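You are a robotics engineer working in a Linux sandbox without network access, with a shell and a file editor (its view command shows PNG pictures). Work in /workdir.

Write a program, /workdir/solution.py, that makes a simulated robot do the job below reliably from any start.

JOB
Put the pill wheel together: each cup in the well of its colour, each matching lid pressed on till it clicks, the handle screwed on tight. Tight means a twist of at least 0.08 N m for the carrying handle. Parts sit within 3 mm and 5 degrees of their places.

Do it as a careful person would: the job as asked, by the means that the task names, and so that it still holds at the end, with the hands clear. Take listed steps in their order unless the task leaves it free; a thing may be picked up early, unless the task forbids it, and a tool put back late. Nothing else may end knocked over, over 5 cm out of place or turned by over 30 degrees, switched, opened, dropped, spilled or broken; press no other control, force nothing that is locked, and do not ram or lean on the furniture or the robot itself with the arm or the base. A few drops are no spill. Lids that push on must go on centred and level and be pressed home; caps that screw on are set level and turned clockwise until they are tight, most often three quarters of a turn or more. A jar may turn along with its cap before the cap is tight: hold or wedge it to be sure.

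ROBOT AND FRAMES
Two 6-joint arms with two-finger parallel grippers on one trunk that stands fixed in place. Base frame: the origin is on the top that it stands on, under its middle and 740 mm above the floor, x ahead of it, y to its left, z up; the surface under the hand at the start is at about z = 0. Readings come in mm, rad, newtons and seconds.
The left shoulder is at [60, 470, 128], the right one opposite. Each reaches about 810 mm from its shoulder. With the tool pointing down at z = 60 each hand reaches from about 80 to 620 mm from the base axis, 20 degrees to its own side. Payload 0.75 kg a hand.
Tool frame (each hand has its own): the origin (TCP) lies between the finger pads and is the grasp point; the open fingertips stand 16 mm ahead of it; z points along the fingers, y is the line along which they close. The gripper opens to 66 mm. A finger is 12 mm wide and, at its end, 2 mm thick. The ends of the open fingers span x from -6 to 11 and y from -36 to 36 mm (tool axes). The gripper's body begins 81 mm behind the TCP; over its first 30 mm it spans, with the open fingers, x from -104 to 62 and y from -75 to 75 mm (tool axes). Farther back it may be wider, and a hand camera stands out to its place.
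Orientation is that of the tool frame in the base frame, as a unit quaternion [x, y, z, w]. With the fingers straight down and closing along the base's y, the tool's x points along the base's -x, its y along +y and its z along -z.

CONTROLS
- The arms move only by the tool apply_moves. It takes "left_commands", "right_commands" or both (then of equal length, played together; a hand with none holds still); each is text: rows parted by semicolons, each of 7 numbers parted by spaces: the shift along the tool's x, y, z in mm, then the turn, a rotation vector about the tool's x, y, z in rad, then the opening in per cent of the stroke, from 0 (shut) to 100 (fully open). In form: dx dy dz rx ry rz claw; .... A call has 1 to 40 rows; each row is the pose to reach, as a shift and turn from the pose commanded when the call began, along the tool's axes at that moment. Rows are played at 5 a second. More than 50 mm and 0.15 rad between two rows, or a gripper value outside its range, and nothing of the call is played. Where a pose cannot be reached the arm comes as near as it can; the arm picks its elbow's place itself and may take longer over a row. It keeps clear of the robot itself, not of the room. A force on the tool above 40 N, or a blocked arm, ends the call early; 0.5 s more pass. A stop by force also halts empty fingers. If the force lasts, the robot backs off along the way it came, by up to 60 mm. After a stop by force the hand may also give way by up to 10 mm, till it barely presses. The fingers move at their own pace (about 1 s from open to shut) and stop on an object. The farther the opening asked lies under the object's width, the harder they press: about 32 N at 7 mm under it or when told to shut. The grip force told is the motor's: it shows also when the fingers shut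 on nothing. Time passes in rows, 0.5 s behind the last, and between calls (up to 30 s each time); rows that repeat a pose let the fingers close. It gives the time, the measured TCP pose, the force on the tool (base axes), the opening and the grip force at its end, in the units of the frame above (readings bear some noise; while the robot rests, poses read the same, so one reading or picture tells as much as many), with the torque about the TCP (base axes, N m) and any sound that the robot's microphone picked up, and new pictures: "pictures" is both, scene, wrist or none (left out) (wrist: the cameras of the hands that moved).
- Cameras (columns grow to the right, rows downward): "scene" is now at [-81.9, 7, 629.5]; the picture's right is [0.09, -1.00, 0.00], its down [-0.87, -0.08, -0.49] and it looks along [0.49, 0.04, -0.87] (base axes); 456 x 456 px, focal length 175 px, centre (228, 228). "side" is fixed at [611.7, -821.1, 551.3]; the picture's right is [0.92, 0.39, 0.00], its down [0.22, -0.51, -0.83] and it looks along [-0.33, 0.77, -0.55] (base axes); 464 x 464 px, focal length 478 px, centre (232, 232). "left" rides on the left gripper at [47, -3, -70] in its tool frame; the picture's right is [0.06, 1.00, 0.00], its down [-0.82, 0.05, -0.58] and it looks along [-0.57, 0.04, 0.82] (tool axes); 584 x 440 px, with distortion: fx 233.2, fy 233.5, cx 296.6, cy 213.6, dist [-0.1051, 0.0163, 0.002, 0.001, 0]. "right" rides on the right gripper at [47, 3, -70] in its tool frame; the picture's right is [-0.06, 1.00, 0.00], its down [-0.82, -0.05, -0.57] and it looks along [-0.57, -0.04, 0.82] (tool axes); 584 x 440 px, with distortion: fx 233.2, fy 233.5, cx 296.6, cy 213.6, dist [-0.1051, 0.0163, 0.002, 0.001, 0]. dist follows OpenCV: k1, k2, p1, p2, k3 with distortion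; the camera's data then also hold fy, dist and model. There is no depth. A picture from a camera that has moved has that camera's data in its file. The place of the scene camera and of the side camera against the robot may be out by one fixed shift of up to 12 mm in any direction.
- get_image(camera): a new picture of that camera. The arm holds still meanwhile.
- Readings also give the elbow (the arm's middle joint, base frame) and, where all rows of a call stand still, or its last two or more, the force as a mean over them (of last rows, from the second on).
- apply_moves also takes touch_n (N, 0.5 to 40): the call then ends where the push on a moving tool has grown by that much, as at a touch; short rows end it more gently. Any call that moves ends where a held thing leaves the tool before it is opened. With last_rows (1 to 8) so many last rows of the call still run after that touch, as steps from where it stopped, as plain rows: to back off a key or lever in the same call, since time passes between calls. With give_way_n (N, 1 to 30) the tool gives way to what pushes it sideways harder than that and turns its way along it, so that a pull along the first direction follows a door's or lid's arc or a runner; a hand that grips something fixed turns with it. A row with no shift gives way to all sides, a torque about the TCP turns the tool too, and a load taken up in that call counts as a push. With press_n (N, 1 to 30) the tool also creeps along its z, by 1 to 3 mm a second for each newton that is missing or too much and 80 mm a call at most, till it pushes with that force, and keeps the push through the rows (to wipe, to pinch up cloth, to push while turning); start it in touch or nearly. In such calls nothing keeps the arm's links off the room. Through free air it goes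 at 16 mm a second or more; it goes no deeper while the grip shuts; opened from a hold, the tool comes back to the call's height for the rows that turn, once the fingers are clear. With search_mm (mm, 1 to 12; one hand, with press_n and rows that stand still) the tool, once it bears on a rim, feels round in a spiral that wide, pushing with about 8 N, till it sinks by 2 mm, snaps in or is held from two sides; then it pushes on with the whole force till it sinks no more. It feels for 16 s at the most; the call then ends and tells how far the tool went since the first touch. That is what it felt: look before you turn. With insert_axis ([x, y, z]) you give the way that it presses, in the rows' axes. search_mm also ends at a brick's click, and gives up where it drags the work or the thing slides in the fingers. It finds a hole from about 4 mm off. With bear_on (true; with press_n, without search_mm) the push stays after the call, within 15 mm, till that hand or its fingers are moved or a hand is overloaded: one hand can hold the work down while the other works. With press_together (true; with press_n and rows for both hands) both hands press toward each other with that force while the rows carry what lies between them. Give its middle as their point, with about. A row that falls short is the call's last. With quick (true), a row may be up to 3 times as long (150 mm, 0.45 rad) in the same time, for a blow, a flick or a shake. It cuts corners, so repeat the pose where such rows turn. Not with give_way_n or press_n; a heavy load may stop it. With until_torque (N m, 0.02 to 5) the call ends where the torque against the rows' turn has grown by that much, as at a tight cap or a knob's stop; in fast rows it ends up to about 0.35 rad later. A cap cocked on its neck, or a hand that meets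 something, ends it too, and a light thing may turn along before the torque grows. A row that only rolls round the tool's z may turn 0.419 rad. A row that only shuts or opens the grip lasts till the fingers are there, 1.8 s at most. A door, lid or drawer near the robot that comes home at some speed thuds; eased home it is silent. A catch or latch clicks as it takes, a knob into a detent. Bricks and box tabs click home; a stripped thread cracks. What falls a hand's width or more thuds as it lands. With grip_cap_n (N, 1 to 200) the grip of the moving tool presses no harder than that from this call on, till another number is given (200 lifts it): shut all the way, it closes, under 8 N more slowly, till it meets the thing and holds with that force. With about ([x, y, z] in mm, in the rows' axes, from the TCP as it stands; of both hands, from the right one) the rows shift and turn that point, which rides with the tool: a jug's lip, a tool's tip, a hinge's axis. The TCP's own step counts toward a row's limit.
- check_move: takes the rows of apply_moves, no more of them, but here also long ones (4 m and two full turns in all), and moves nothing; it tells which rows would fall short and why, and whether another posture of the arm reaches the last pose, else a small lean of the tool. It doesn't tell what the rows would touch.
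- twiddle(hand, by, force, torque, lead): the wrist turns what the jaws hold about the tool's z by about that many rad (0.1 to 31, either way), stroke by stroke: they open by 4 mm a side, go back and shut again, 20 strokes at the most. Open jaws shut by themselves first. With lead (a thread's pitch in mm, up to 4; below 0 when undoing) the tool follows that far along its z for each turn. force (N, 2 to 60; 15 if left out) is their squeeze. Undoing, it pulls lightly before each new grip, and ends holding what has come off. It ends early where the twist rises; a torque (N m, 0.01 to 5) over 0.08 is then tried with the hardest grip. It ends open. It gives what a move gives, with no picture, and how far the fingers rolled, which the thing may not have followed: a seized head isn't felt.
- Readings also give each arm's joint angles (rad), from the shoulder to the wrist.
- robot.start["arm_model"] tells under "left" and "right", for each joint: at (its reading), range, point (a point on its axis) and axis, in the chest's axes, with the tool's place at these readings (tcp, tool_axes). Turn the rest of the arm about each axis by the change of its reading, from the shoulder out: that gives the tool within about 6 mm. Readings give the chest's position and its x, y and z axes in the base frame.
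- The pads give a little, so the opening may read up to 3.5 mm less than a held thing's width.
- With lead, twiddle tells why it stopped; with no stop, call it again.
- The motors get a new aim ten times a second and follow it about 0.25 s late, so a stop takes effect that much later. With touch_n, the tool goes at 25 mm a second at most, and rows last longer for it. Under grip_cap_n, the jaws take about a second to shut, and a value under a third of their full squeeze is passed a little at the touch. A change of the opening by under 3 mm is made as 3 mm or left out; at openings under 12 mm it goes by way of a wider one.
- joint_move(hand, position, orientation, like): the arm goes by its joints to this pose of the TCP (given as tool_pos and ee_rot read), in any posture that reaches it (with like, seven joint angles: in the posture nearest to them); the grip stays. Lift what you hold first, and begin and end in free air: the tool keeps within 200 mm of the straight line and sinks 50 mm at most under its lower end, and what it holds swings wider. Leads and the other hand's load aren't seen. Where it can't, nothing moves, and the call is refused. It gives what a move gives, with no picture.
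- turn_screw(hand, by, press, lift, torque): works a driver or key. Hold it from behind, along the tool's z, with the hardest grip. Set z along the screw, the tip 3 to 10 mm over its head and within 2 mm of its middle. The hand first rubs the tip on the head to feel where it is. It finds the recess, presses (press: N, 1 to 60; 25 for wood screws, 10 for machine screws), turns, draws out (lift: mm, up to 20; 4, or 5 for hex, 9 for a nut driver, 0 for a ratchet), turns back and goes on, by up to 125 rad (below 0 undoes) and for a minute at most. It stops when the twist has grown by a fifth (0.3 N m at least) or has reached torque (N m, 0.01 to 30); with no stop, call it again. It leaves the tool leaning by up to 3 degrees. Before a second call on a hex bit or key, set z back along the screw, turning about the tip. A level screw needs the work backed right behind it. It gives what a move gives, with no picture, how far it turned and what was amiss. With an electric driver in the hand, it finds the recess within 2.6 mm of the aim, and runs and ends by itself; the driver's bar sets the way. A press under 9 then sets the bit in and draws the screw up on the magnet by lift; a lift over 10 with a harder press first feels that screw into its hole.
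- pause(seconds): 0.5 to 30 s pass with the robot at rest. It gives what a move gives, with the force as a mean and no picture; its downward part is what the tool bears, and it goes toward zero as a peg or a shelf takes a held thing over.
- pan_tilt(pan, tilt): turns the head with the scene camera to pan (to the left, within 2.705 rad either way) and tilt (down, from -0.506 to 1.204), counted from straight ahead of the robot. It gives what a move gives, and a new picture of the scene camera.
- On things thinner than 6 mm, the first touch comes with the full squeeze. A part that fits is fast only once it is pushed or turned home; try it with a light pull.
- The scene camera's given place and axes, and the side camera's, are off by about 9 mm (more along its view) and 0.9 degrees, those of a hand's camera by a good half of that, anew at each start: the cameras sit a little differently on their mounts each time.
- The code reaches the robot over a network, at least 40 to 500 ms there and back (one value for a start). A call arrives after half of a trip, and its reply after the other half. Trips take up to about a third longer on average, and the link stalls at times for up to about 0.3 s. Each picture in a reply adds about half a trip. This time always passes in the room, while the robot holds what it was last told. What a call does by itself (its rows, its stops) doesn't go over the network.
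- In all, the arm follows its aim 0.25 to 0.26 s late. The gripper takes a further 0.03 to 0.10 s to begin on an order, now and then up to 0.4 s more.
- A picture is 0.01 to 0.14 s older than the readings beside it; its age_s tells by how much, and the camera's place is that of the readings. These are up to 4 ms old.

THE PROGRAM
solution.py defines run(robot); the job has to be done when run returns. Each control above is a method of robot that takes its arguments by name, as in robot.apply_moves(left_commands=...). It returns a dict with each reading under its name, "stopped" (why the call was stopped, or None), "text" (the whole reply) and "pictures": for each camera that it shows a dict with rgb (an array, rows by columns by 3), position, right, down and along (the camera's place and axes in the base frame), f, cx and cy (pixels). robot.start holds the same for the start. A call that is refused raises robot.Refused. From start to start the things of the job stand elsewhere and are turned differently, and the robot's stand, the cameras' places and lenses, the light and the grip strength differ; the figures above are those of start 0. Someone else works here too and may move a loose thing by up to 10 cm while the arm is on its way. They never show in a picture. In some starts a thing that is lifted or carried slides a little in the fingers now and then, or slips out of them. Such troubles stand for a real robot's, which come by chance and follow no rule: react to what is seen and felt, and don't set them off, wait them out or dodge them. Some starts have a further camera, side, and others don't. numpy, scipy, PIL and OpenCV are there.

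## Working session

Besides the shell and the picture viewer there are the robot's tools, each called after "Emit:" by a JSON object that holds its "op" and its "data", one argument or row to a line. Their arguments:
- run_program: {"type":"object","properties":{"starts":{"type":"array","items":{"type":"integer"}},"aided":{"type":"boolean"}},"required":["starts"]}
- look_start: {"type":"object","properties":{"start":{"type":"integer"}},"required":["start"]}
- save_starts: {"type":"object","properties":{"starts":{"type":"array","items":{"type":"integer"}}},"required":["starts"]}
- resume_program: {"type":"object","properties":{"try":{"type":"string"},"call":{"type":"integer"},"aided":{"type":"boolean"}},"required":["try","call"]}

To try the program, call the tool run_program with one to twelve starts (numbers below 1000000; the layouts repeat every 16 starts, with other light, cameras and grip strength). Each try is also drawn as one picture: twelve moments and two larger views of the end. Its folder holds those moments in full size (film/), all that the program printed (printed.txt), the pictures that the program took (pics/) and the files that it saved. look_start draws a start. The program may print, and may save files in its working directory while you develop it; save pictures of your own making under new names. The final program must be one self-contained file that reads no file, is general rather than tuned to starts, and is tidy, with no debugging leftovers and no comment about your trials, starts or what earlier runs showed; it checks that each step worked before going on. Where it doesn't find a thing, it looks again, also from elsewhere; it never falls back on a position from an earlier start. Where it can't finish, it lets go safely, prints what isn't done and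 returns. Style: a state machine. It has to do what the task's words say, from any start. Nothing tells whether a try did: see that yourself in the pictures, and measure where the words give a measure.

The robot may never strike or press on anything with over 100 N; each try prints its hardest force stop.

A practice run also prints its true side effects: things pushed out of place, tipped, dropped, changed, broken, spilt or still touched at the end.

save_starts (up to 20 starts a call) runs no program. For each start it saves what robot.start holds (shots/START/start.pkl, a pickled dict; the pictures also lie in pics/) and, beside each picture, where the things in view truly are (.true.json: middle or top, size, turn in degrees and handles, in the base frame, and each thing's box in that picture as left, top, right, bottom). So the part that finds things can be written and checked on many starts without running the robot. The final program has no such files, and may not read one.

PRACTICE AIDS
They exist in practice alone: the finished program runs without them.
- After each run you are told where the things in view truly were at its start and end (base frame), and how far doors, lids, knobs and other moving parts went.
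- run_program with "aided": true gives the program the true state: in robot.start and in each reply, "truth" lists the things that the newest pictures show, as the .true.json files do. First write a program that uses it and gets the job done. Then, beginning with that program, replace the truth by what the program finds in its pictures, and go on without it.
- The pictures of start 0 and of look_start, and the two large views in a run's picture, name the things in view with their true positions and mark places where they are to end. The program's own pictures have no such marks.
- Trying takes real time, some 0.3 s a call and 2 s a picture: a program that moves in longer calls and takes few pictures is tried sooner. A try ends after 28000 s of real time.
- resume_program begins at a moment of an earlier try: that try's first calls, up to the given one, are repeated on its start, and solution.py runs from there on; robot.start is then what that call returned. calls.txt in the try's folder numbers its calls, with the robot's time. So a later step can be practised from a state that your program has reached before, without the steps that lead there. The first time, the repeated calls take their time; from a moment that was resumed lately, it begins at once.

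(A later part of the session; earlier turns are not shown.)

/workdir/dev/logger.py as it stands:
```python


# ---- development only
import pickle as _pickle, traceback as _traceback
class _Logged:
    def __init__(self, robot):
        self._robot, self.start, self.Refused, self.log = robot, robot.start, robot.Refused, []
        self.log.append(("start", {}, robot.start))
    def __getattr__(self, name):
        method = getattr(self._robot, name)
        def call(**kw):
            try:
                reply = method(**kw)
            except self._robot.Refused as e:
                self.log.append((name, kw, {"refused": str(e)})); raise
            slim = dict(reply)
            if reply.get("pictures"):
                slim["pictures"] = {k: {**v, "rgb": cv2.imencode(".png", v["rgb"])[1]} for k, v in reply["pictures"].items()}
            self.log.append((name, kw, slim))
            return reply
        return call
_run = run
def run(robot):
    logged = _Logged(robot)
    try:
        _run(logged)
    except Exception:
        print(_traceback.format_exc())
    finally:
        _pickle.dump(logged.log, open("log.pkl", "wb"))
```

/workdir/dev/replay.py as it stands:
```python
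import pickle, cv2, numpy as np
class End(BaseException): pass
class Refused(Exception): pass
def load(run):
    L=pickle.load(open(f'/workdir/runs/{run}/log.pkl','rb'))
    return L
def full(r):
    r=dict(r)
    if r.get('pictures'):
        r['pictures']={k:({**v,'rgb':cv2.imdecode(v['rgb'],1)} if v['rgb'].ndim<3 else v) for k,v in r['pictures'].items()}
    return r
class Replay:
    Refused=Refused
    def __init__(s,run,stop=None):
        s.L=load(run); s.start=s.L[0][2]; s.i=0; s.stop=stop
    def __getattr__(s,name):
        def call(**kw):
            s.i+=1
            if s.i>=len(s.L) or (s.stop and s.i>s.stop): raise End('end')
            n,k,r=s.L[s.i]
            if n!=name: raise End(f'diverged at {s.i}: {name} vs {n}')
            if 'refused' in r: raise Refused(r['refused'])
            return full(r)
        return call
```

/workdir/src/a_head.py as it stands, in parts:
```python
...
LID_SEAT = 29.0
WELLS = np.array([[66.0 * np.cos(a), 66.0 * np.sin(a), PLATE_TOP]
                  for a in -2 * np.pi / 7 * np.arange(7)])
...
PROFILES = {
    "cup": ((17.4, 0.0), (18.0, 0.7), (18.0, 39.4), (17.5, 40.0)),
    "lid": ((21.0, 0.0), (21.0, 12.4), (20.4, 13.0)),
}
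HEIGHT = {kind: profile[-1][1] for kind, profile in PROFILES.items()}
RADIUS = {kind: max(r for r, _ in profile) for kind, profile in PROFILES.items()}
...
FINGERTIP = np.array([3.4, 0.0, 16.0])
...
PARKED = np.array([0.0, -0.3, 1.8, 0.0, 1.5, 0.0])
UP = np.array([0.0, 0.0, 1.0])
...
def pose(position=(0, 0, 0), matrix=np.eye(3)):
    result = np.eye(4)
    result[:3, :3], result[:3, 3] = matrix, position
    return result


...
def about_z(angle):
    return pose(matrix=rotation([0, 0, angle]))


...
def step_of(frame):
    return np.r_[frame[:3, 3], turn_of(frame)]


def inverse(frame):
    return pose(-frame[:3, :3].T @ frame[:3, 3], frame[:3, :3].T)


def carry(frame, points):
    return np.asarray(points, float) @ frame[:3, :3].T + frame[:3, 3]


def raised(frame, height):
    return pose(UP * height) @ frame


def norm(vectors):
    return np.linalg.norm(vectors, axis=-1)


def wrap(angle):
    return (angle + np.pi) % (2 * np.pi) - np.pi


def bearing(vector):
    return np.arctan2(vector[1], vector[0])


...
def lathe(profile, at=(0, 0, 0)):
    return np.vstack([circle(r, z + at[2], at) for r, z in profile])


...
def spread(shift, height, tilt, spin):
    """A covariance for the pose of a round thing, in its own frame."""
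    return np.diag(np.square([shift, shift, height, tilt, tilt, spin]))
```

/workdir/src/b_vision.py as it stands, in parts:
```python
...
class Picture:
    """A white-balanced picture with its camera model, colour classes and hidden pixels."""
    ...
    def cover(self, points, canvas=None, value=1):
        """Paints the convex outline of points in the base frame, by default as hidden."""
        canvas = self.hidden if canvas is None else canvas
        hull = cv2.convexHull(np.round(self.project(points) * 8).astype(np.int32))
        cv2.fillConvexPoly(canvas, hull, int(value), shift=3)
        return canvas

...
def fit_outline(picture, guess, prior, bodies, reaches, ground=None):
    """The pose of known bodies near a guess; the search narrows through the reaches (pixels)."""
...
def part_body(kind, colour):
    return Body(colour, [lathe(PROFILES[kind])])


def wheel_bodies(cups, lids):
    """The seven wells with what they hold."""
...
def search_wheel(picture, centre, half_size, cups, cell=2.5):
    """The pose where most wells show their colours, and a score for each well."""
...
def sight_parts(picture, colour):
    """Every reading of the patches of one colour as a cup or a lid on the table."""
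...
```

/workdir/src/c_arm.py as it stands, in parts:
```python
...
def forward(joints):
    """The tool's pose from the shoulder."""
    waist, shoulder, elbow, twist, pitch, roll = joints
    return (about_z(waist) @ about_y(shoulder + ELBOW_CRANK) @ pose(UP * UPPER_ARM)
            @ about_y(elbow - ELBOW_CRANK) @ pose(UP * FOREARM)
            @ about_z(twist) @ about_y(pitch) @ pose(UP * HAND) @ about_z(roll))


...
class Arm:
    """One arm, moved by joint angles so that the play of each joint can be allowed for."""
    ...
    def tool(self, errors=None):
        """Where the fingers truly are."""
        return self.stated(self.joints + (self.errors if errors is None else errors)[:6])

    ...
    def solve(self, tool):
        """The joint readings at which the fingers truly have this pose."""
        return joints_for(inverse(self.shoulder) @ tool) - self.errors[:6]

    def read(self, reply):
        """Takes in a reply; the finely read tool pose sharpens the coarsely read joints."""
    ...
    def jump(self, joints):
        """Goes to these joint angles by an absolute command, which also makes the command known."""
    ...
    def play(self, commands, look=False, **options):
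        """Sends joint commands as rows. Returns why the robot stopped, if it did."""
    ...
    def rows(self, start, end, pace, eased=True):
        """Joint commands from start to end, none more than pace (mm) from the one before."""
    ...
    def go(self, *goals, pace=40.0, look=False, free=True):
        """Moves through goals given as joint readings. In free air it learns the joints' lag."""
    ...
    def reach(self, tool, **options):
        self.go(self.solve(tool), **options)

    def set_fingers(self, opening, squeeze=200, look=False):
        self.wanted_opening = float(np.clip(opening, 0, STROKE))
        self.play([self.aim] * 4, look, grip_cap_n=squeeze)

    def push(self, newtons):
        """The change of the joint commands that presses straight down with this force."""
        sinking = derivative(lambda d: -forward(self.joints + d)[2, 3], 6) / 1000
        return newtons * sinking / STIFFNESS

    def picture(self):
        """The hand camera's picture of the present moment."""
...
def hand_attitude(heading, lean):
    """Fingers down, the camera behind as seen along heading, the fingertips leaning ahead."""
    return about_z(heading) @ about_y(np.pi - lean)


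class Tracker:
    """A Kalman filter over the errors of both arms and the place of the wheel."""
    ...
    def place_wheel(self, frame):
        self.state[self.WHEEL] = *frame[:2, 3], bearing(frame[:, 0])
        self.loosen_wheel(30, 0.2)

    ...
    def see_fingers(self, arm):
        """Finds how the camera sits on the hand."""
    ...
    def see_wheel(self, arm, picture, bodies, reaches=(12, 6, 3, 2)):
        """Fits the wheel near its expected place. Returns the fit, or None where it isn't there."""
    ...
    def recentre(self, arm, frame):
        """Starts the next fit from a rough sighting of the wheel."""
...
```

```bash
cd /workdir && cat > dev/e1.py <<'E'

np.set_printoptions(precision=1,suppress=True,linewidth=200)
U=np.array([1,1,1,1e3,1e3,1e3])
def extra(r): return [l for l in r['text'].split('\n') if not l.startswith(('left_','right_','chest','head','t:','left joints','right joints'))]
def run(robot):
    truth={}
    for k,t in enumerate(robot.start['truth']): truth.setdefault(t['name'],[]).append(t)
    A={n:Arm(robot,n) for n in ('left','right')}; T=Tracker(list(A.values()))
    for a in A.values(): T.see_fingers(a); a.jump(PARKED)
    r=robot.pan_tilt(pan=0,tilt=1.05)
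    W,sc=search_wheel(Picture(r['pictures']['scene']),(290,0),260,set()); T.place_wheel(W)
    cups,lids=set(),set()
    def out(a,p): return bearing(p-a.shoulder[:3,3])
    def wheel(a,p=None):
        p=p or a.picture(); B=wheel_bodies(cups,lids)
        f=T.see_wheel(a,p,B)
        if f is None:
            W,sc=search_wheel(p,T.wheel()[:2,3],110,cups); T.recentre(a,W); f=T.see_wheel(a,p,B,(20,12,6,3,2))
        print('  wheel %.2f %d'%(f.support,f.count),step_of(inverse(T.wheel())@f.frame)*U)
        return f
    def err(a,goal,tag): print('  ',tag,(a.tool()-goal)[:3,3],(a.joints-a.solve(goal))*1e3,'F',a.force,'w',a.opening,a.grip,extra(a.reply))
    for a in A.values():
        for roll,z in ((0,130),(1.6,90),(-1.2,100)):
            c=T.wheel()[:3,3]; h=out(a,c)
            a.reach(pose(c+UP*z)@hand_attitude(h+roll,0)@pose([-25,0,0]),look=True); wheel(a)
        a.go(PARKED)
    for kind,name,colour,lean,depth,squeeze in (('cup','left',0,0,17,15),('cup','left',1,0.35,17,200),('cup','left',2,0,22,8),('lid','right',0,0.45,9,200),('lid','right',1,0,10.5,200),('lid','right',2,0,10.5,200)):
        a=A[name]; print(kind,colour)
        for o in A.values():
            if o is not a and norm(o.joints-PARKED)>0.2: o.go(PARKED)
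        c=np.r_[truth['pill cup' if kind=='cup' else 'pill cup lid'][colour]['centre'][:2],0]
        att=hand_attitude(out(a,c),lean); H=HEIGHT[kind]
        def hand(base,att): return base@pose(UP*(H-depth))@att@pose(-FINGERTIP)
        a.wanted_opening=58
        a.reach(raised(hand(pose(c),att),90))
        a.reach(raised(hand(pose(c),att),50)@pose([-15,0,0]),look=True); p=a.picture()
        S=[s for s,b in sight_parts(p,colour) if s.kind==kind]; s=max(S,key=lambda s:s.score)
        f=fit_outline(p,s.frame,spread(5,2.5,0.008,1e-4),[part_body(kind,colour)],(8,4,2,2))
        print('  blob %.2f'%s.score,s.frame[:3,3]-c,'fit %.2f %d'%(f.support,f.count),f.frame[:3,3]-c)
        base=pose(f.frame[:3,3]); g=hand(base,att)
        a.reach(raised(g,depth+10),pace=15,look=True); err(a,raised(g,depth+10),'above')
        f=fit_outline(a.picture(),base,spread(3,1.5,0.008,1e-4),[part_body(kind,colour)],(8,4,2,2)); print('  refit %.2f %d'%(f.support,f.count),(f.frame-base)[:3,3])
        base=pose(f.frame[:3,3]); g=hand(base,att)
        a.reach(g,pace=8,look=True); err(a,g,'grasp')
        f=fit_outline(a.picture(),base,spread(3,1.5,0.008,1e-4),[part_body(kind,colour)],(8,4,2,2)); print('  refit %.2f %d'%(f.support,f.count),(f.frame-base)[:3,3])
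        a.set_fingers(0,squeeze,look=True); err(a,g,'shut')
        f=fit_outline(a.picture(),base,spread(3,1.5,0.05,1e-4),[part_body(kind,colour)],(8,4,2,2)); print('  held %.2f %d'%(f.support,f.count),step_of(inverse(base)@f.frame)*U)
        grip0=inverse(a.tool())@f.frame
        a.reach(raised(g,85),pace=25,look=True); err(a,raised(g,85),'lift')
        f=fit_outline(a.picture(),a.tool()@grip0,spread(3,3,0.1,1e-4),[part_body(kind,colour)],(8,4,2,2)); print('  held %.2f %d'%(f.support,f.count),step_of(inverse(a.tool()@grip0)@f.frame)*U)
        grip=inverse(a.tool())@f.frame
        seat=WELLS[colour]+UP*(LID_SEAT if kind=='lid' else 0)
        def goal(W):
            w=carry(W,seat); h=out(a,w)
            part=pose(w,W[:3,:3]); part=part@about_z(wrap(h-bearing(-(part@inverse(grip))[:3,0])))
            return part@inverse(grip)
        g=goal(T.wheel()); back=-g[:3,0]*[1,1,0]; back=pose(back/norm(back)*28)
        a.reach(raised(back@g,70)); a.reach(raised(back@g,48 if kind=='cup' else 30),pace=12,look=True)
        p=a.picture()
        f=fit_outline(p,a.tool()@grip,spread(3,3,0.1,1e-4),[part_body(kind,colour)],(8,4,2,2)); print('  held %.2f %d'%(f.support,f.count),step_of(inverse(a.tool()@grip)@f.frame)*U)
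        grip=inverse(a.tool())@f.frame
        p.cover(carry(f.frame,lathe(PROFILES[kind])))
        g=goal(wheel(a,p).frame)
        a.reach(raised(g,30 if kind=='cup' else 24),pace=12); 
        try:
            for z in (17,13,6,2,0,-2,-4):
                a.reach(raised(g,z),pace=4,look=z in(13,0),free=z>=13); err(a,raised(g,z),'z%d'%z)
                if (a.tool()-g)[2,3]-z>1.6: break
            if kind=='lid':
                aim=a.aim; z0=a.tool()[2,3]
                for F in (5,10,15,20,25):
                    st=a.play([aim+a.push(F)]*2,look=F==25); print('   F',F,'dz %.1f'%((a.tool()-g)[2,3]),a.force,a.opening,extra(a.reply))
                    if st: break
                a.play([aim]*2)
        except Interrupted as e: print(e)
        a.set_fingers(2*RADIUS[kind]+10,look=True); print('  open',a.opening,extra(a.reply))
        (cups if kind=='cup' else lids).add(colour)
        a.reach(raised(g,45),pace=20); a.reach(raised(back@g,70),look=True); wheel(a)
        print('  truth',[(t['centre'],t['tilt'],t['foot_top_z']) for t in a.reply['truth'] if norm(np.array(t['centre'][:2])-g[:2,3])<30])
        if not a.aim_known: a.jump(a.joints)
    for a in A.values(): a.go(PARKED)
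E
cat > dev/build.sh <<'E'
#!/bin/bash
# usage: build.sh driver...   (dev build with logger)
cd /workdir; cat src/a_head.py src/b_vision.py src/c_arm.py "$@" dev/logger.py > solution.py; python3 -m py_compile solution.py && wc -l solution.py
E
chmod +x dev/build.sh; dev/build.sh dev/e1.py; python3 -c "
import pickle; L=pickle.load(open('runs/002_start0/log.pkl','rb')); print(L[-1][1].get('truth',0) and L[-1][1]['truth'][:2])"
```

```text
835 solution.py
[{'name': 'pill wheel', 'centre': [326.0, -21.0, 11.0], 'size': [210.0, 210.0, 21.0], 'yaw': 100.0, 'tilt': 0, 'foot_top_z': [0.0, 21.0]}, {'name': 'pill cup', 'centre': [188.0, 183.0, 20.0], 'size': [36.0, 36.0, 40.0], 'yaw': -118.0, 'tilt': 0, 'foot_top_z': [0.0, 40.0]}]
```

Emit:
{"op": "run_program", "data": {
  "starts": [0],
  "aided": true
}}

```text
start 0: the program ran to its end; ended at 183 s after 75 calls; force stops 0; side effects: wheel cup sun is still touched; wheel lid sun is still touched; picture: runs/006_start0/film.png
truly, at the start (base frame, mm): pill wheel middle [326.0, -21.0, 11.0], turned 100.0 degrees; pill cup middle [188.0, 183.0, 20.0], turned -118.0 degrees; pill cup middle [310.0, 187.0, 20.0], turned -37.0 degrees; pill cup middle [361.0, 253.0, 20.0], turned 29.0 degrees; pill cup middle [239.0, 414.0, 20.0], turned 25.0 degrees; pill cup middle [303.0, 379.0, 20.0], turned 116.0 degrees; pill cup middle [188.0, 265.0, 20.0], turned -61.0 degrees; pill cup middle [516.0, 275.0, 20.0], turned -74.0 degrees; pill cup lid middle [579.0, -352.0, 7.0], turned 150.0 degrees; pill cup lid middle [144.0, -125.0, 7.0], turned -174.0 degrees; pill cup lid middle [127.0, -333.0, 7.0], turned -3.0 degrees; pill cup lid middle [187.0, -256.0, 7.0], turned -150.0 degrees; pill cup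 lid middle [555.0, -250.0, 7.0], turned 178.0 degrees; pill cup lid middle [487.0, -164.0, 7.0], turned -168.0 degrees; pill cup lid middle [118.0, -194.0, 7.0], turned -10.0 degrees; carrying handle middle [366.0, -295.0, 16.0], turned -96.0 degrees
truly, at the end (base frame, mm): pill wheel middle [323.0, -18.0, 10.0], turned 99.0 degrees; pill cup middle [382.0, 4.0, 42.0], turned -112.0 degrees; pill cup middle [422.0, -133.0, 18.0], turned 37.0 degrees; pill cup middle [305.0, -26.0, 27.0], turned 14.0 degrees; pill cup middle [239.0, 414.0, 20.0], turned 25.0 degrees; pill cup middle [303.0, 379.0, 20.0], turned 116.0 degrees; pill cup middle [188.0, 265.0, 20.0], turned -61.0 degrees; pill cup middle [516.0, 275.0, 20.0], turned -74.0 degrees; pill cup lid middle [388.0, -12.0, 67.0], turned -168.0 degrees; pill cup lid middle [144.0, -125.0, 7.0], turned -174.0 degrees; pill cup lid middle [127.0, -333.0, 7.0], turned -3.0 degrees; pill cup lid middle [187.0, -256.0, 7.0], turned -150.0 degrees; pill cup lid middle [555.0, -250.0, 7.0], turned 178.0 degrees; pill cup lid middle [487.0, -164.0, 7.0], turned -168.0 degrees; pill cup lid middle [118.0, -194.0, 7.0], turned -10.0 degrees; carrying handle middle [366.0, -295.0, 16.0], turned -96.0 degrees
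7 [-0.  -0.1 -0.4  0.  10.9 -0. ]
  wheel 0.73 483 [-0.5  0.5  0.1 -1.1  2.7  1.9]
   z17 [-14.7  29.  -23.5] [ -0.6 -43.5 146.9  -1.7 -72.2  11.5] F [ 1.2 -1.8  7.5] w 35.0 6.2 []
   z13 [-13.6  27.  -19.3] [ -1.7 -35.1 117.    2.1 -59.3  11. ] F [ 0.7 -1.   8.5] w 35.0 6.7 []
   z6 [-13.9  28.2 -12.4] [  -0.6 -142.   307.2    0.2 -168.    10.9] F [ 2.4 -7.8  5.1] w 35.0 6.8 []
   z2 [-12.7  26.3  -8.2] [  -0.7 -147.5  305.2    1.8 -171.3   11. ] F [  4.9 -12.4   6.8] w 35.0 6.5 []
   z0 [-11.1  26.6 -10.9] [   1.6 -143.7  307.3    3.1 -175.2    8.3] F [  6.8 -13.4   6.2] w 35.0 6.6 []
   z-2 [-11.8  25.7  -8. ] [  -0.4 -127.   265.3    3.8 -144.4    8. ] F [ 3.3 -4.2  2.4] w 35.0 7.1 []
   z-4 [-11.6  25.   -7.1] [  -0.1 -138.6  285.7    2.4 -160.1    8.2] F [  5.4 -11.3   8. ] w 35.0 6.4 []
  open 45.5 []
  wheel 0.78 521 [-0.   0.   0.   1.   3.3 -0. ]
  truth []
lid 0
  blob 0.99 [3.8 1.5 0. ] fit 1.00 79 [3.8 1.4 0.1]
   above [2.5 1.2 2.8] [ 0.9 -1.1 -5.3  1.2 -4.7  1.8] F [ 1.  -0.2  2.7] w 58.1 0.0 []
  refit 1.00 85 [ 0.2  0.1 -0. ]
   grasp [-1.1  1.  -0.6] [ 0.2 -1.6  5.6 11.1 -5.3 -5.5] F [0.3 0.7 2.2] w 58.1 0.1 []
  refit 0.97 86 [-0.2  0.3  0.1]
   shut [-1.1  1.  -0.8] [ 0.2 -1.2  5.6 11.1 -5.4 -5.5] F [0.1 0.8 1.9] w 41.3 31.7 []
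  held 1.00 67 [ -0.5   1.4   0.2 -10.2   1.   -0. ]
   lift [-0.3  1.1  5.8] [ -0.3 -11.8   1.3   9.7  -0.4  -7. ] F [ 0.1 -0.5 -3.3] w 41.3 31.5 []
  held 1.00 67 [ 0.4 -0.  -0.3  3.6 -4.8  0. ]
  held 0.80 53 [-0.2 -0.   0.1  3.8  0.3 -0. ]
  wheel 0.53 175 [ 0.1 -0.  -0.   0.7 -0.4  1.7]
   z17 [-0.7  1.5  5.7] [ 1.2 -9.1 -1.7  5.5  0.5 -0.6] F [ 0.2 -0.7  5.6] w 41.3 32.0 []
   F 5 dz 22.6 [ 1.   0.1 10.5] 41.3 []
   F 10 dz 21.9 [ 3.7  2.6 18.3] 41.3 []
   F 15 dz 21.6 [ 5.   2.4 22.8] 41.3 []
   F 20 dz 21.2 [ 5.4  2.9 30.3] 41.3 []
   F 25 dz 21.1 [ 6.4  3.2 36.3] 41.3 []
Traceback (most recent call last):
  File "solution.py", line 831, in run
    _run(logged)
    ~~~~^^^^^^^^
  File "solution.py", line 798, in run
    a.play([aim]*2)
    ~~~~~~^^^^^^^^^
  File "solution.py", line 577, in play
    reply = self.robot.apply_moves(**{f"{self.name}_commands": text}, pictures=pictures, **options)
  File "solution.py", line 818, in call
    reply = method(**kw)
Refused: row 1 steps farther than a row can; nothing moved
```

```bash
cd /workdir && head -62 runs/006_start0/printed.txt; ls runs/006_start0/pics | grep png | tr '\n' ' '
```

```text
  wheel 0.84 694 [-0.1  0.   0.1 -0.2  0.2 -0.2]
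  wheel 0.87 761 [ 0.1  0.   0.   0.3  1.1 -0.2]
  wheel 0.83 708 [-0.1  0.3 -0.1 -0.9 -0.2  0.2]
  wheel 0.83 639 [ 0.1  0.1 -0.  -0.6 -0.9 -0.7]
  wheel 0.84 703 [-0.1  0.1 -0.  -1.2 -0.6 -0.9]
  wheel 0.83 680 [-0.2 -0.1  0.2 -0.3 -1.3 -0.6]
cup 0
  blob 0.99 [4.5 1.6 0. ] fit 1.00 61 [ 4.7  1.1 -1.2]
   above [-0.8  0.3 -0.4] [-1.1 -1.4  3.3 -1.8 -2.6 -0.8] F [ 0.3 -0.6  2.1] w 58.1 0.1 []
  refit 1.00 71 [0.  0.2 0.2]
   grasp [ 0.2 -0.3 -0.2] [ 1.1  2.4 -2.4 -2.   1.7 -1.3] F [-0.5  0.1  2.5] w 58.1 0.0 []
  refit 0.99 87 [ 0.  -0.1 -0.2]
   shut [-0.3 -0.3 -1.7] [-0.6  7.3 -2.6 -1.2  0.8 -2.6] F [ 0.6 -1.4  2.3] w 35.0 15.4 []
  held 1.00 62 [-0.2 -0.3 -0.2 -5.1  0.6  0. ]
   lift [-2.3  4.2 -4.3] [-0.  -0.9 16.4 -1.5 -1.6 -1.3] F [-0.2 -0.5 -2.1] w 35.0 15.7 []
  held 1.00 62 [ 0.1 -0.1 -0.1  0.5 -1.6 -0. ]
  held 0.85 53 [-0.1  0.1  0.   1.2  1.2  0. ]
  wheel 0.86 550 [ 0.  -0.1 -0.  -0.  -1.9  0.1]
   z17 [-7.7 10.5  7. ] [ -0.8  -2.  -18.2   1.   80.2  -3.1] F [ 5.3 -6.8 -1.2] w 35.0 15.2 []
  open 45.8 []
  wheel 0.79 530 [ 0.2  0.1  0.   1.4 -1.  -0.9]
  truth [([383.0, 3.0, 41.0], 0, [21.0, 61.0])]
cup 1
  blob 0.98 [3.6 2.2 0. ] fit 1.00 85 [ 4.6  1.1 -1.3]
   above [ 2.  -1.8  1.5] [ -0.3   2.9  -8.4   3.2   1.  -10. ] F [ 2.3 -4.  -1.5] w 57.7 0.0 []
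  refit 1.00 81 [ 0.1 -0.1 -0. ]
   grasp [ 0.5  1.  -0.2] [ 4.4 -2.5  6.2 -6.8 -9.5  5.4] F [-0.1 -0.3  1.6] w 57.7 0.0 []
  refit 1.00 94 [ 0.1 -0.1  0.3]
   shut [ 0.5  1.  -0.3] [ 4.4 -2.3  6.2 -6.8 -9.5  5.4] F [ 0.2 -0.5  2.1] w 34.6 31.9 []
  held 1.00 67 [  1.    0.6   0.4 -10.9  -6.9   0. ]
   lift [ 39.1 -43.   94.1] [   1.4    0.1 -267.6   -3.2   68.1    4. ] F [ 0.2 -1.4 -2.8] w 34.6 32.1 []
  held 1.00 66 [ 0.1 -0.1 -0.1  0.7 -0.4  0. ]
  held 1.00 68 [ 0.  -0.1  0.  -7.3  0.4  0. ]
  wheel 0.82 249 [-0.2  0.2 -0.   1.7  0.7  0.7]
   z17 [ 1.5 -2.1 -9.7] [  0.9  28.8 -23.5  -1.8   4.8  -2.7] F [ 0.9 -2.  18. ] w 34.6 31.9 []
   z13 [-1.1  2.5 -3.3] [ 0.6 -5.5 20.3 -0.  -9.  -2.5] F [ 5.9 -7.5  0.7] w 34.6 32.0 []
   z6 [ 10.7 -18.7  22.6] [  -0.5   26.7 -107.7   -0.5    6.    -2.8] F [-4.1  6.1 -0.2] w 34.6 32.3 []
  open 46.5 []
  wheel 0.61 83 [-0.2  0.8 -0.1  0.2 -0.6 -0.2]
  truth []
cup 2
  blob 0.98 [3.  3.1 0. ] fit 1.00 83 [ 3.9  2.4 -2.1]
   above [-0.6  0.1 -0.9] [-1.3  1.   2.1  1.2 -1.2 -1.7] F [ 3.6 -3.2  0. ] w 58.4 0.0 []
  refit 1.00 71 [ 0.3 -0.1  0.1]
   grasp [ 1.  -0.5  1. ] [-1.5  0.2 -4.4  4.6  2.8 -1.8] F [0.8 0.2 1.7] w 58.4 0.0 []
  refit 1.00 92 [ 0.1  0.  -0.1]
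   shut [1.3 0.3 0.4] [ 1.7  0.1 -1.8  2.  -1.1 -3.7] F [ 0.1 -0.5  1. ] w 35.3 8.4 []
  held 1.00 64 [  0.6   0.9   0.5  -8.5 -13.4  -0. ]
   lift [ 32.6 -22.5  70.1] [  -0.1    3.4 -240.8    1.9  124.6   -2. ] F [ 0.2  0.  -2.3] w 35.3 8.8 []
  held 1.00 62 [ 0.  -0.   0.   1.3 -5.9 -0. ]
  held 0.90 57 [-0.  -0.1 -0.4  0.  10.9 -0. ]
  wheel 0.73 483 [-0.5  0.5  0.1 -1.1  2.7  1.9]
   z17 [-14.7  29.  -23.5] [ -0.6 -43.5 146.9  -1.7 -72.2  11.5] F [ 1.2 -1.8  7.5] w 35.0 6.2 []
   z13 [-13.6  27.  -19.3] [ -1.7 -35.1 117.    2.1 -59.3  11. ] F [ 0.7 -1.   8.5] w 35.0 6.7 []
   z6 [-13.9  28.2 -12.4] [  -0.6 -142.   307.2    0.2 -168.    10.9] F [ 2.4 -7.8  5.1] w 35.0 6.8 []
   z2 [-12.7  26.3  -8.2] [  -0.7 -147.5  305.2    1.8 -171.3   11. ] F [  4.9 -12.4   6.8] w 35.0 6.5 []
   z0 [-11.1  26.6 -10.9] [   1.6 -143.7  307.3    3.1 -175.2    8.3] F [  6.8 -13.4   6.2] w 35.0 6.6 []
   z-2 [-11.8  25.7  -8. ] [  -0.4 -127.   265.3    3.8 -144.4    8. ] F [ 3.3 -4.2  2.4] w 35.0 7.1 []
   z-4 [-11.6  25.   -7.1] [  -0.1 -138.6  285.7    2.4 -160.1    8.2] F [  5.4 -11.3   8. ] w 35.0 6.4 []
  open 45.5 []
  wheel 0.78 521 [-0.   0.   0.   1.   3.3 -0. ]
  truth []
000_left.png 000_right.png 000_scene.png 000_side.png 003_scene.png 004_left.png 006_left.png 007_left.png 011_right.png 012_right.png 014_right.png 019_left.png 021_left.png 022_left.png 023_left.png 025_left.png 028_left.png 031_left.png 034_left.png 037_left.png 038_left.png 039_left.png 041_left.png 042_left.png 045_left.png 049_left.png 051_left.png 054_left.png 056_left.png 058_left.png 059_left.png 060_left.png 062_left.png 065_left.png 068_left.png 072_left.png 076_left.png 078_left.png 082_right.png 083_right.png 084_right.png 086_right.png 087_right.png 089_right.png 097_right.png 
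```

View /workdir/runs/006_start0/film.png

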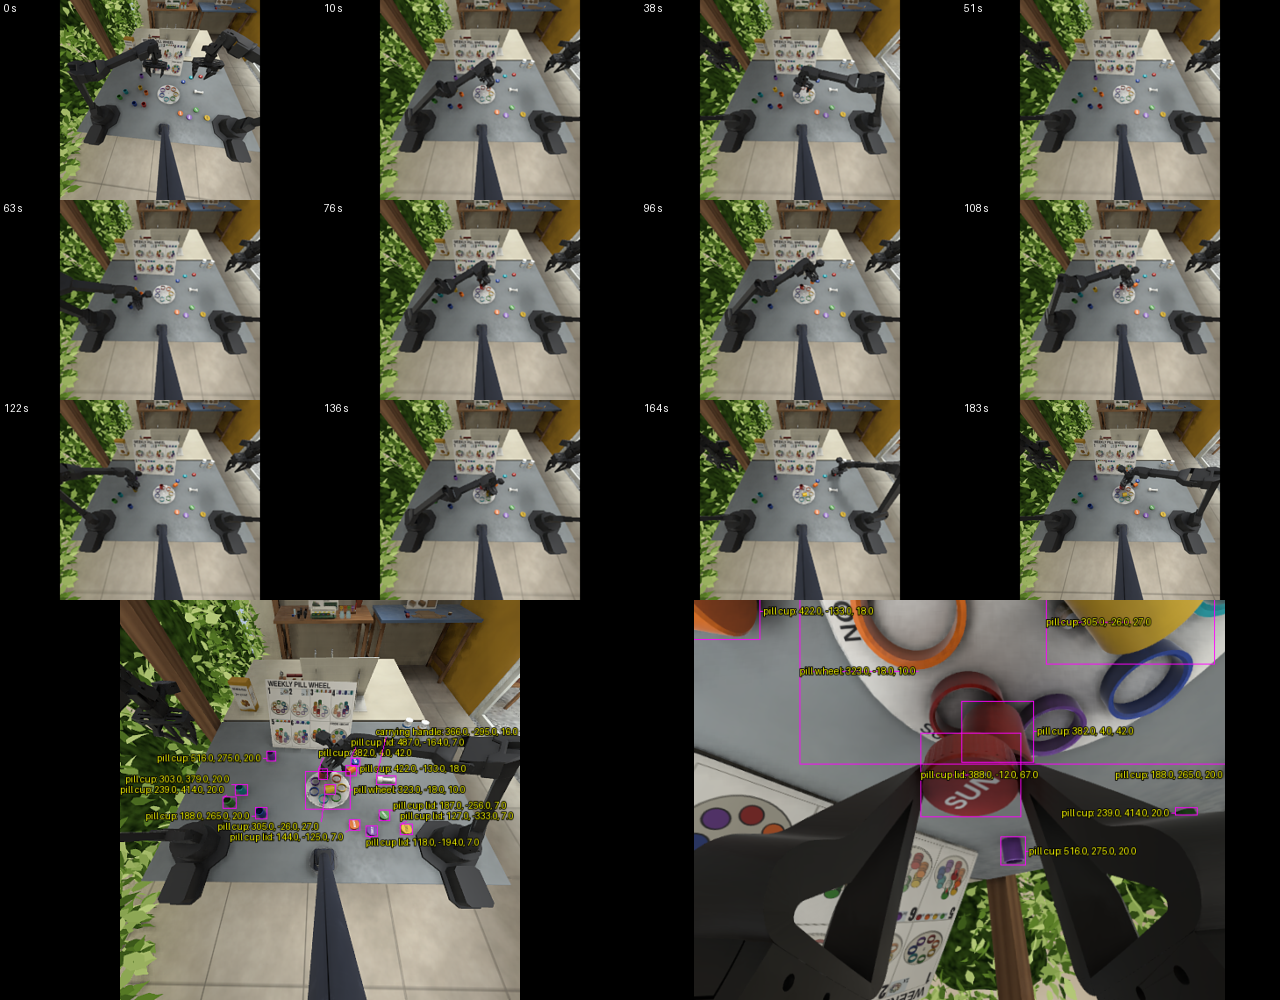

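```bash
cd /workdir && cat > dev/r1.py <<'E'
import sys; sys.path.insert(0,'dev')
from replay import *
run_=sys.argv[1]
src=open(f'runs/{run_}/solution.py').read().split('# ---- development only')[0]
exec(src)
_p=Arm.play
def play(self,commands,*a,**k):
    j0=self.joints.copy(); r=_p(self,commands,*a,**k)
    W=forward(self.aim); w=W[:3,3]-HAND*W[:3,2]
    sys.stderr.write('%3d %s n%2d q %s moved %s lag %s wrist %.0f %s\n'%(self.robot.i,self.name[0],len(commands),np.round(self.joints*100).astype(int),np.round((self.joints-j0)*1e3).astype(int),np.round((self.joints-self.aim)*1e3).astype(int),norm(w),r or ''))
    return r
Arm.play=play
import io,contextlib
try:
    with contextlib.redirect_stdout(io.StringIO()): run(Replay(run_))
except BaseException as e: print(repr(e))
E
python3 dev/r1.py 006_start0 2>&1 | head -70
```

```text
  4 l n21 q [-106  103   23    0  187    0] moved [-1053  1303 -1562    -4   364     8] lag [  2 -16  57   1 -25   1] wrist 606 
  5 l n19 q [-102   81   76   -3  159 -156] moved [   39  -223   523   -28  -288 -1562] lag [-2 52  2 -1  1  3] wrist 582 
  6 l n32 q [-110   92   53   -3  172  115] moved [ -85  110 -229    0  131 2705] lag [ 2 14 10  0 -4 -4] wrist 598 
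  7 l n29 q [  0 -29 180   1 151   0] moved [ 1100 -1210  1276    37  -209 -1148] lag [-4 29 -3  1  9  3] wrist 420 
  8 r n19 q [103  78  69   0 167   0] moved [ 1024  1055 -1108     5   166   -10] lag [-2  7 14 -2 -5  1] wrist 588 
  9 r n19 q [ 110   64  107   -6  144 -154] moved [   67  -136   377   -64  -230 -1539] lag [-1 46  3 -1  1  6] wrist 550 
 10 r n32 q [101  69  95  -6 152 116] moved [ -90   48 -115    3   79 2703] lag [ 2 11  6  0  3 -6] wrist 564 
 11 r n25 q [  0 -29 180   0 150   0] moved [-1009  -983   848    59   -18 -1164] lag [ 1 27 -5  0  4  3] wrist 420 
 12 l n16 q [-115   -8  200   -3  124   -3] moved [-1144   211   194   -37  -267   -34] lag [ 1  2 -3  2  8  3] wrist 375 
 13 l n 4 q [-114    1  203   -4  111   -3] moved [   6   94   27   -4 -127    2] lag [ 1 -1 -2  0  6  5] wrist 369 
 14 l n 5 q [-113    2  212   -4  102   -2] moved [  9   2  96   0 -95  12] lag [ 0 -3  1 -1  4  4] wrist 346 
 15 l n 7 q [-113    7  216   -4   93   -2] moved [  3  58  34   0 -89   0] lag [ 1 -1 -2 -1  5  3] wrist 337 
 16 l n 4 q [-113    8  216   -3   93   -2] moved [-2  5  0  1 -1 -1] lag [-1  4 -2  0  5  1] wrist 337 
 17 l n 7 q [-113   -7  203   -4  122   -2] moved [   1 -153 -130    0  291    1] lag [ 0 31 14  0 -5  3] wrist 373 
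 18 l n19 q [-95 104  23  -3 187  -3] moved [  175  1117 -1792     0   652   -12] lag [ -1 -19  65   0 -31   5] wrist 606 
 19 l n 6 q [-95 107  27  -4 179  -3] moved [  2  27  40  -2 -83  -3] lag [ -1 -57 144  -2 -70   4] wrist 606 
 20 l n 3 q [-95 112  27  -3 181  -3] moved [-1 53 -5  5 17  0] lag [  2 -60 139   0 -70   6] wrist 606 
 21 l n 5 q [-95 106  35  -3 182  -4] moved [ -1 -63  78   2  13  -5] lag [  1  62 -10   1  10   1] wrist 604 
 22 l n 4 q [-95 104  38  -3 180  -4] moved [  0 -18  35   0 -21  -1] lag [  1  44  25   1 -10   1] wrist 604 
 23 l n 3 q [-95 107  35  -3 180  -4] moved [  0  25 -35   0  -1   5] lag [   1  -94  291    1 -141    6] wrist 604 
 24 l n 3 q [-95  94  47  -3 168  -3] moved [   1 -125  128    2 -116    3] lag [  -1 -228  570    3 -283    6] wrist 599 
 25 l n10 q [-84 -11 208  -3  92  -4] moved [  109 -1051  1606    -6  -762    -6] lag [-4 31  0  0  3 -1] wrist 356 
 26 l n 5 q [-84  10 208  -3  74  -4] moved [   3  212   -1   -1 -179   -7] lag [-4  4  0 -1 12 -3] wrist 356 
 27 l n 3 q [-83   2 216  -4  62  -3] moved [  13  -86   84   -4 -119   18] lag [-4 36 -7  3 13 -4] wrist 334 
 28 l n 8 q [-82   7 221  -5  52  -1] moved [   5   55   50  -11 -106   17] lag [ 1  1 -1 -4  3  1] wrist 322 
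 29 l n 4 q [-82   7 221  -5  52  -1] moved [0 0 0 0 0 0] lag [ 1  1 -1 -4  3  1] wrist 322 
 30 l n11 q [-83  -9 180  -4  89  -1] moved [  -3 -158 -413    7  377   -5] lag [ 3 36 14 -2 -2  3] wrist 424 
 31 l n15 q [-103  101   29   -3  149   -4] moved [ -198  1099 -1510    10   594   -21] lag [  1 -45 120   0 -59   3] wrist 606 
 32 l n 6 q [-103   96   47   -3  137   -4] moved [   0  -49  178    2 -117   -3] lag [-1 54  3  0  5  0] wrist 600 
 33 l n 6 q [-103   79   89   -3  115   -4] moved [   0 -174  420    1 -224   -4] lag [-1 56  0 -2  3  2] wrist 570 
 34 l n 7 q [-103   82   90   -3  112   -4] moved [  0  31   7   0 -30  -2] lag [ -1 -18 -24  -2   8   0] wrist 567 
 35 l n 5 q [-103   79   95   -3  109   -4] moved [  0 -31  52   2 -25   0] lag [ 2 51 -3  0 -1 -2] wrist 563 
 36 l n 4 q [-103   83   83   -3  109   -4] moved [  -1   38 -115    0   -4    0] lag [ 1  8 11  0  5 -2] wrist 576 
 37 l n 4 q [-103   83   82   -3  109   -4] moved [  0   5 -11   0   4   0] lag [ 1 13 -1  0  9 -2] wrist 576 
 38 l n 4 q [-103   77   87   -3  124   -4] moved [  0 -59  50   0 147   2] lag [  1  47  15   0 -14   0] wrist 573 
 39 l n 4 q [-103   98   34   -3  144   -4] moved [  -1  205 -531    2  202    4] lag [   0 -114  264    2 -126    1] wrist 605 
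 40 l n14 q [-62  12 179  -3 127  -4] moved [ 405 -858 1446   -3 -171    2] lag [-2 37  1 -1  2  1] wrist 424 
 41 l n 4 q [-62  33 180  -3 116  -4] moved [   1  209   16    0 -108   -1] lag [-2  4 -2  2  6  2] wrist 420 
 42 l n 5 q [-61  19 190  -3 108  -3] moved [  11 -140   92   -1  -84    9] lag [-3 38  0  0  5  0] wrist 400 
 43 l n 8 q [-61  24 193  -3  98  -3] moved [  0  56  35   3 -94   0] lag [-4  4 -4  4  8 -2] wrist 391 
 44 l n 4 q [-61  24 193  -3  98  -3] moved [ 3  0  3 -3 -4 -2] lag [-1  3 -2  1  4 -4] wrist 391 
 45 l n10 q [-61  12 156  -3 137  -3] moved [  -2 -126 -375    0  391    2] lag [ 1 42 11  1 -1 -2] wrist 473 
 46 l n15 q [-111  105   27   -3  184   -4] moved [ -506   930 -1288    -4   470   -12] lag [  2 -34  94   1 -46   0] wrist 606 
 47 l n 5 q [-112  107   31   -4  179   -4] moved [ -1  21  42  -2 -46   5] lag [   3  -93  212    0 -105    0] wrist 605 
 48 l n 3 q [-112  115   26   -4  180   -3] moved [ -1  78 -46   2   5   2] lag [  3 -90 169  -2 -77   6] wrist 605 
 49 l n 7 q [-112  112   34   -4  174   -3] moved [ -1 -26  72   0 -61   5] lag [   2 -133  317   -3 -149   11] wrist 604 
 50 l n 7 q [-112  114   31   -3  174   -3] moved [ -1  15 -30   4   7  -1] lag [   1 -125  287    0 -136   11] wrist 604 
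 51 l n 5 q [-112  104   50   -3  163   -3] moved [   1  -96  190   -2 -120    0] lag [  -3 -266  594    1 -304   10] wrist 599 
 52 l n 5 q [-112  104   50   -3  162   -3] moved [ 0  1 -2  2 -9  0] lag [  -3 -272  592    2 -308   11] wrist 599 
 53 l n 5 q [-112  105   50   -3  161   -3] moved [ 2  7  2  1 -7 -3] lag [  -1 -268  594    3 -311    8] wrist 599 
 54 l n 5 q [-112  107   46   -3  164   -3] moved [ -2  20 -42   1  28   0] lag [   2 -251  552    4 -281    8] wrist 599 
 55 l n 4 q [-112  106   48   -3  162   -3] moved [  0  -9  20  -1 -19   0] lag [   2 -263  573    3 -296    8] wrist 599 
 56 l n 4 q [-111  105   49   -2  161   -3] moved [ 6 -8 14  9 -9 -4] lag [   8 -270  587   11 -305    4] wrist 599 
 57 l n 6 q [-112  101   49   -3  170   -3] moved [ -6 -38  -3  -8  87   3] lag [   2 -233  583    4 -293    7] wrist 599 
 58 l n 4 q [-112   69   78   -3  159   -2] moved [   0 -321  293    0 -109    8] lag [  -3 -529 1173    7 -585   16] wrist 580 
 59 l n27 q [  0 -30 181   0 150   0] moved [1117 -993 1028   30  -91   21] lag [-3 27  1  0  4 -2] wrist 420 
 60 r n13 q [ 24  34 157  -6  80  -1] moved [ 244  634 -231  -59 -701   -4] lag [-3  6 11  0  7 -1] wrist 471 
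 61 r n 3 q [ 25  43 155  -7  73   0] moved [  4  88 -20  -7 -72  10] lag [-1  7 10 -5  8  1] wrist 474 
 62 r n 6 q [ 25  46 164  -6  60   0] moved [   0   27   89    5 -126   -3] lag [-1  6 -1  1  3  1] wrist 455 
 63 r n 6 q [ 25  49 167  -5  55  -1] moved [ -1  33  27  10 -50  -7] lag [ 1  4  4  6 -2 -5] wrist 451 
 64 r n 4 q [ 25  49 167  -5  55  -1] moved [0 0 0 0 0 0] lag [ 1  4  4  6 -2 -5] wrist 451 
 65 r n 7 q [ 25  35 155  -5  79  -1] moved [  -1 -136 -112   -1  238   -2] lag [ 0 43 11  5  3 -6] wrist 474 
 66 r n17 q [ 96  56 115  -4  99  -2] moved [ 716  209 -402   12  198   -8] lag [-3  5 16 -1 -4  0] wrist 540 
 67 r n 7 q [ 96  60 123  -4  89  -2] moved [   2   36   73    4 -102   -5] lag [-2  8  0 -1  3  3] wrist 527 
 68 r n 6 q [ 96  50 141  -3  80  -3] moved [  0 -94 184   7 -90  -7] lag [-2 45 -1  6  6 -2] wrist 498 
 69 r n 5 q [ 97  51 142  -3  78  -3] moved [  2   2   9  -5 -21   4] lag [ 0 -3 -3  1  7  0] wrist 496 
 70 r n 2 q [ 97  51 142  -4  77  -2] moved [ 0  0  2 -2 -4  3] lag [  0 -14  -9  -3  -9   4] wrist 494 
 71 r n 2 q [ 96  51 142  -3  78  -2] moved [-2 -1  3  2  2  4] lag [ -2 -26 -14  -4 -18   7] wrist 493 
 72 r n 2 q [ 96  50 142  -3  78  -2] moved [-3  0  0  7  5  0] lag [ -6 -37 -22   1 -25   8] wrist 492 
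 73 r n 2 q [ 96  50 142  -2  79  -2] moved [-3 -1  0  6  9  1] lag [ -9 -48 -30   7 -26   9] wrist 490 
```

```bash
cd /workdir && cat > dev/e2.py <<'E'

def run(robot):
    A={n:Arm(robot,n) for n in ('left','right')}
    for a in A.values(): a.jump(PARKED)
    def step(tag,a,cmds):
        a.play(cmds); a.reply['tag']=tag
        OUT.append((tag,a.name,a.aim.copy(),a.joints.copy(),a.force.copy()))
    OUT=[]
    for name,r,lean in (('left',540,0),('right',600,0.35),('left',330,0)):
        a=A[name]; h=-0.9 if name=='left' else 0.9
        def Q(z): return a.solve(a.shoulder@about_z(h)@pose([r,0,z-128])@hand_attitude(0,lean))
        step('go',a,a.rows(a.aim,Q(190),40)+[Q(190)])
        step('down',a,a.rows(a.aim,Q(160),12)+[Q(160)])
        step('hold',a,[a.aim]*3)
        for z in (150,140): step('down',a,a.rows(a.aim,Q(z),4)+[Q(z)])
        for z in (138,136,134): step('down',a,[Q(z)]*2)
        q=a.aim.copy()
        for j,d,n in ((0,1.2e-3,7),(2,3e-3,8),(3,3e-3,7),(4,2.5e-3,8)):
            for s in (1,-1):
                for k in range(n):
                    q=q.copy(); q[j]+=s*d; step('j%d'%j,a,[q]*2)
        step('park',a,a.rows(a.aim,PARKED,40))
    import pickle; pickle.dump(OUT,open('out.pkl','wb'))
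E
dev/build.sh dev/e2.py
```

```text
777 solution.py
```

Emit:
{"op": "run_program", "data": {
  "starts": [3]
}}

```text
start 3: the program ran to its end; ended at 228 s after 209 calls; force stops 0; side effects: none; picture: runs/007_start3/film.png
truly, at the start (base frame, mm): pill wheel middle [265.0, -43.0, 11.0], turned -38.0 degrees; pill cup middle [275.0, 214.0, 20.0], turned -18.0 degrees; pill cup middle [98.0, 246.0, 20.0], turned -159.0 degrees; pill cup middle [324.0, 317.0, 20.0], turned -129.0 degrees; pill cup middle [469.0, 173.0, 20.0], turned -36.0 degrees; pill cup middle [406.0, 339.0, 20.0], turned 52.0 degrees; pill cup middle [346.0, 190.0, 20.0], turned 66.0 degrees; pill cup middle [215.0, 387.0, 20.0], turned -147.0 degrees; pill cup lid middle [306.0, -343.0, 7.0], turned 133.0 degrees; pill cup lid middle [419.0, -333.0, 7.0], turned 103.0 degrees; pill cup lid middle [179.0, -276.0, 7.0], turned -77.0 degrees; pill cup lid middle [397.0, -408.0, 7.0], turned 68.0 degrees; pill cup lid middle [478.0, -198.0, 7.0], turned 95.0 degrees; pill cup lid middle [487.0, -284.0, 7.0], turned 15.0 degrees; pill cup lid middle [270.0, -253.0, 7.0], turned 108.0 degrees; carrying handle middle [379.0, -260.0, 16.0], turned -7.0 degrees
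truly, at the end (base frame, mm): pill wheel middle [265.0, -43.0, 11.0], turned -38.0 degrees; pill cup middle [275.0, 214.0, 20.0], turned -18.0 degrees; pill cup middle [98.0, 246.0, 20.0], turned -159.0 degrees; pill cup middle [324.0, 317.0, 20.0], turned -129.0 degrees; pill cup middle [469.0, 173.0, 20.0], turned -36.0 degrees; pill cup middle [406.0, 339.0, 20.0], turned 52.0 degrees; pill cup middle [346.0, 190.0, 20.0], turned 66.0 degrees; pill cup middle [215.0, 387.0, 20.0], turned -147.0 degrees; pill cup lid middle [306.0, -343.0, 7.0], turned 133.0 degrees; pill cup lid middle [419.0, -333.0, 7.0], turned 103.0 degrees; pill cup lid middle [179.0, -276.0, 7.0], turned -77.0 degrees; pill cup lid middle [397.0, -408.0, 7.0], turned 68.0 degrees; pill cup lid middle [478.0, -198.0, 7.0], turned 95.0 degrees; pill cup lid middle [487.0, -284.0, 7.0], turned 15.0 degrees; pill cup lid middle [270.0, -253.0, 7.0], turned 108.0 degrees; carrying handle middle [379.0, -260.0, 16.0], turned -7.0 degrees
```

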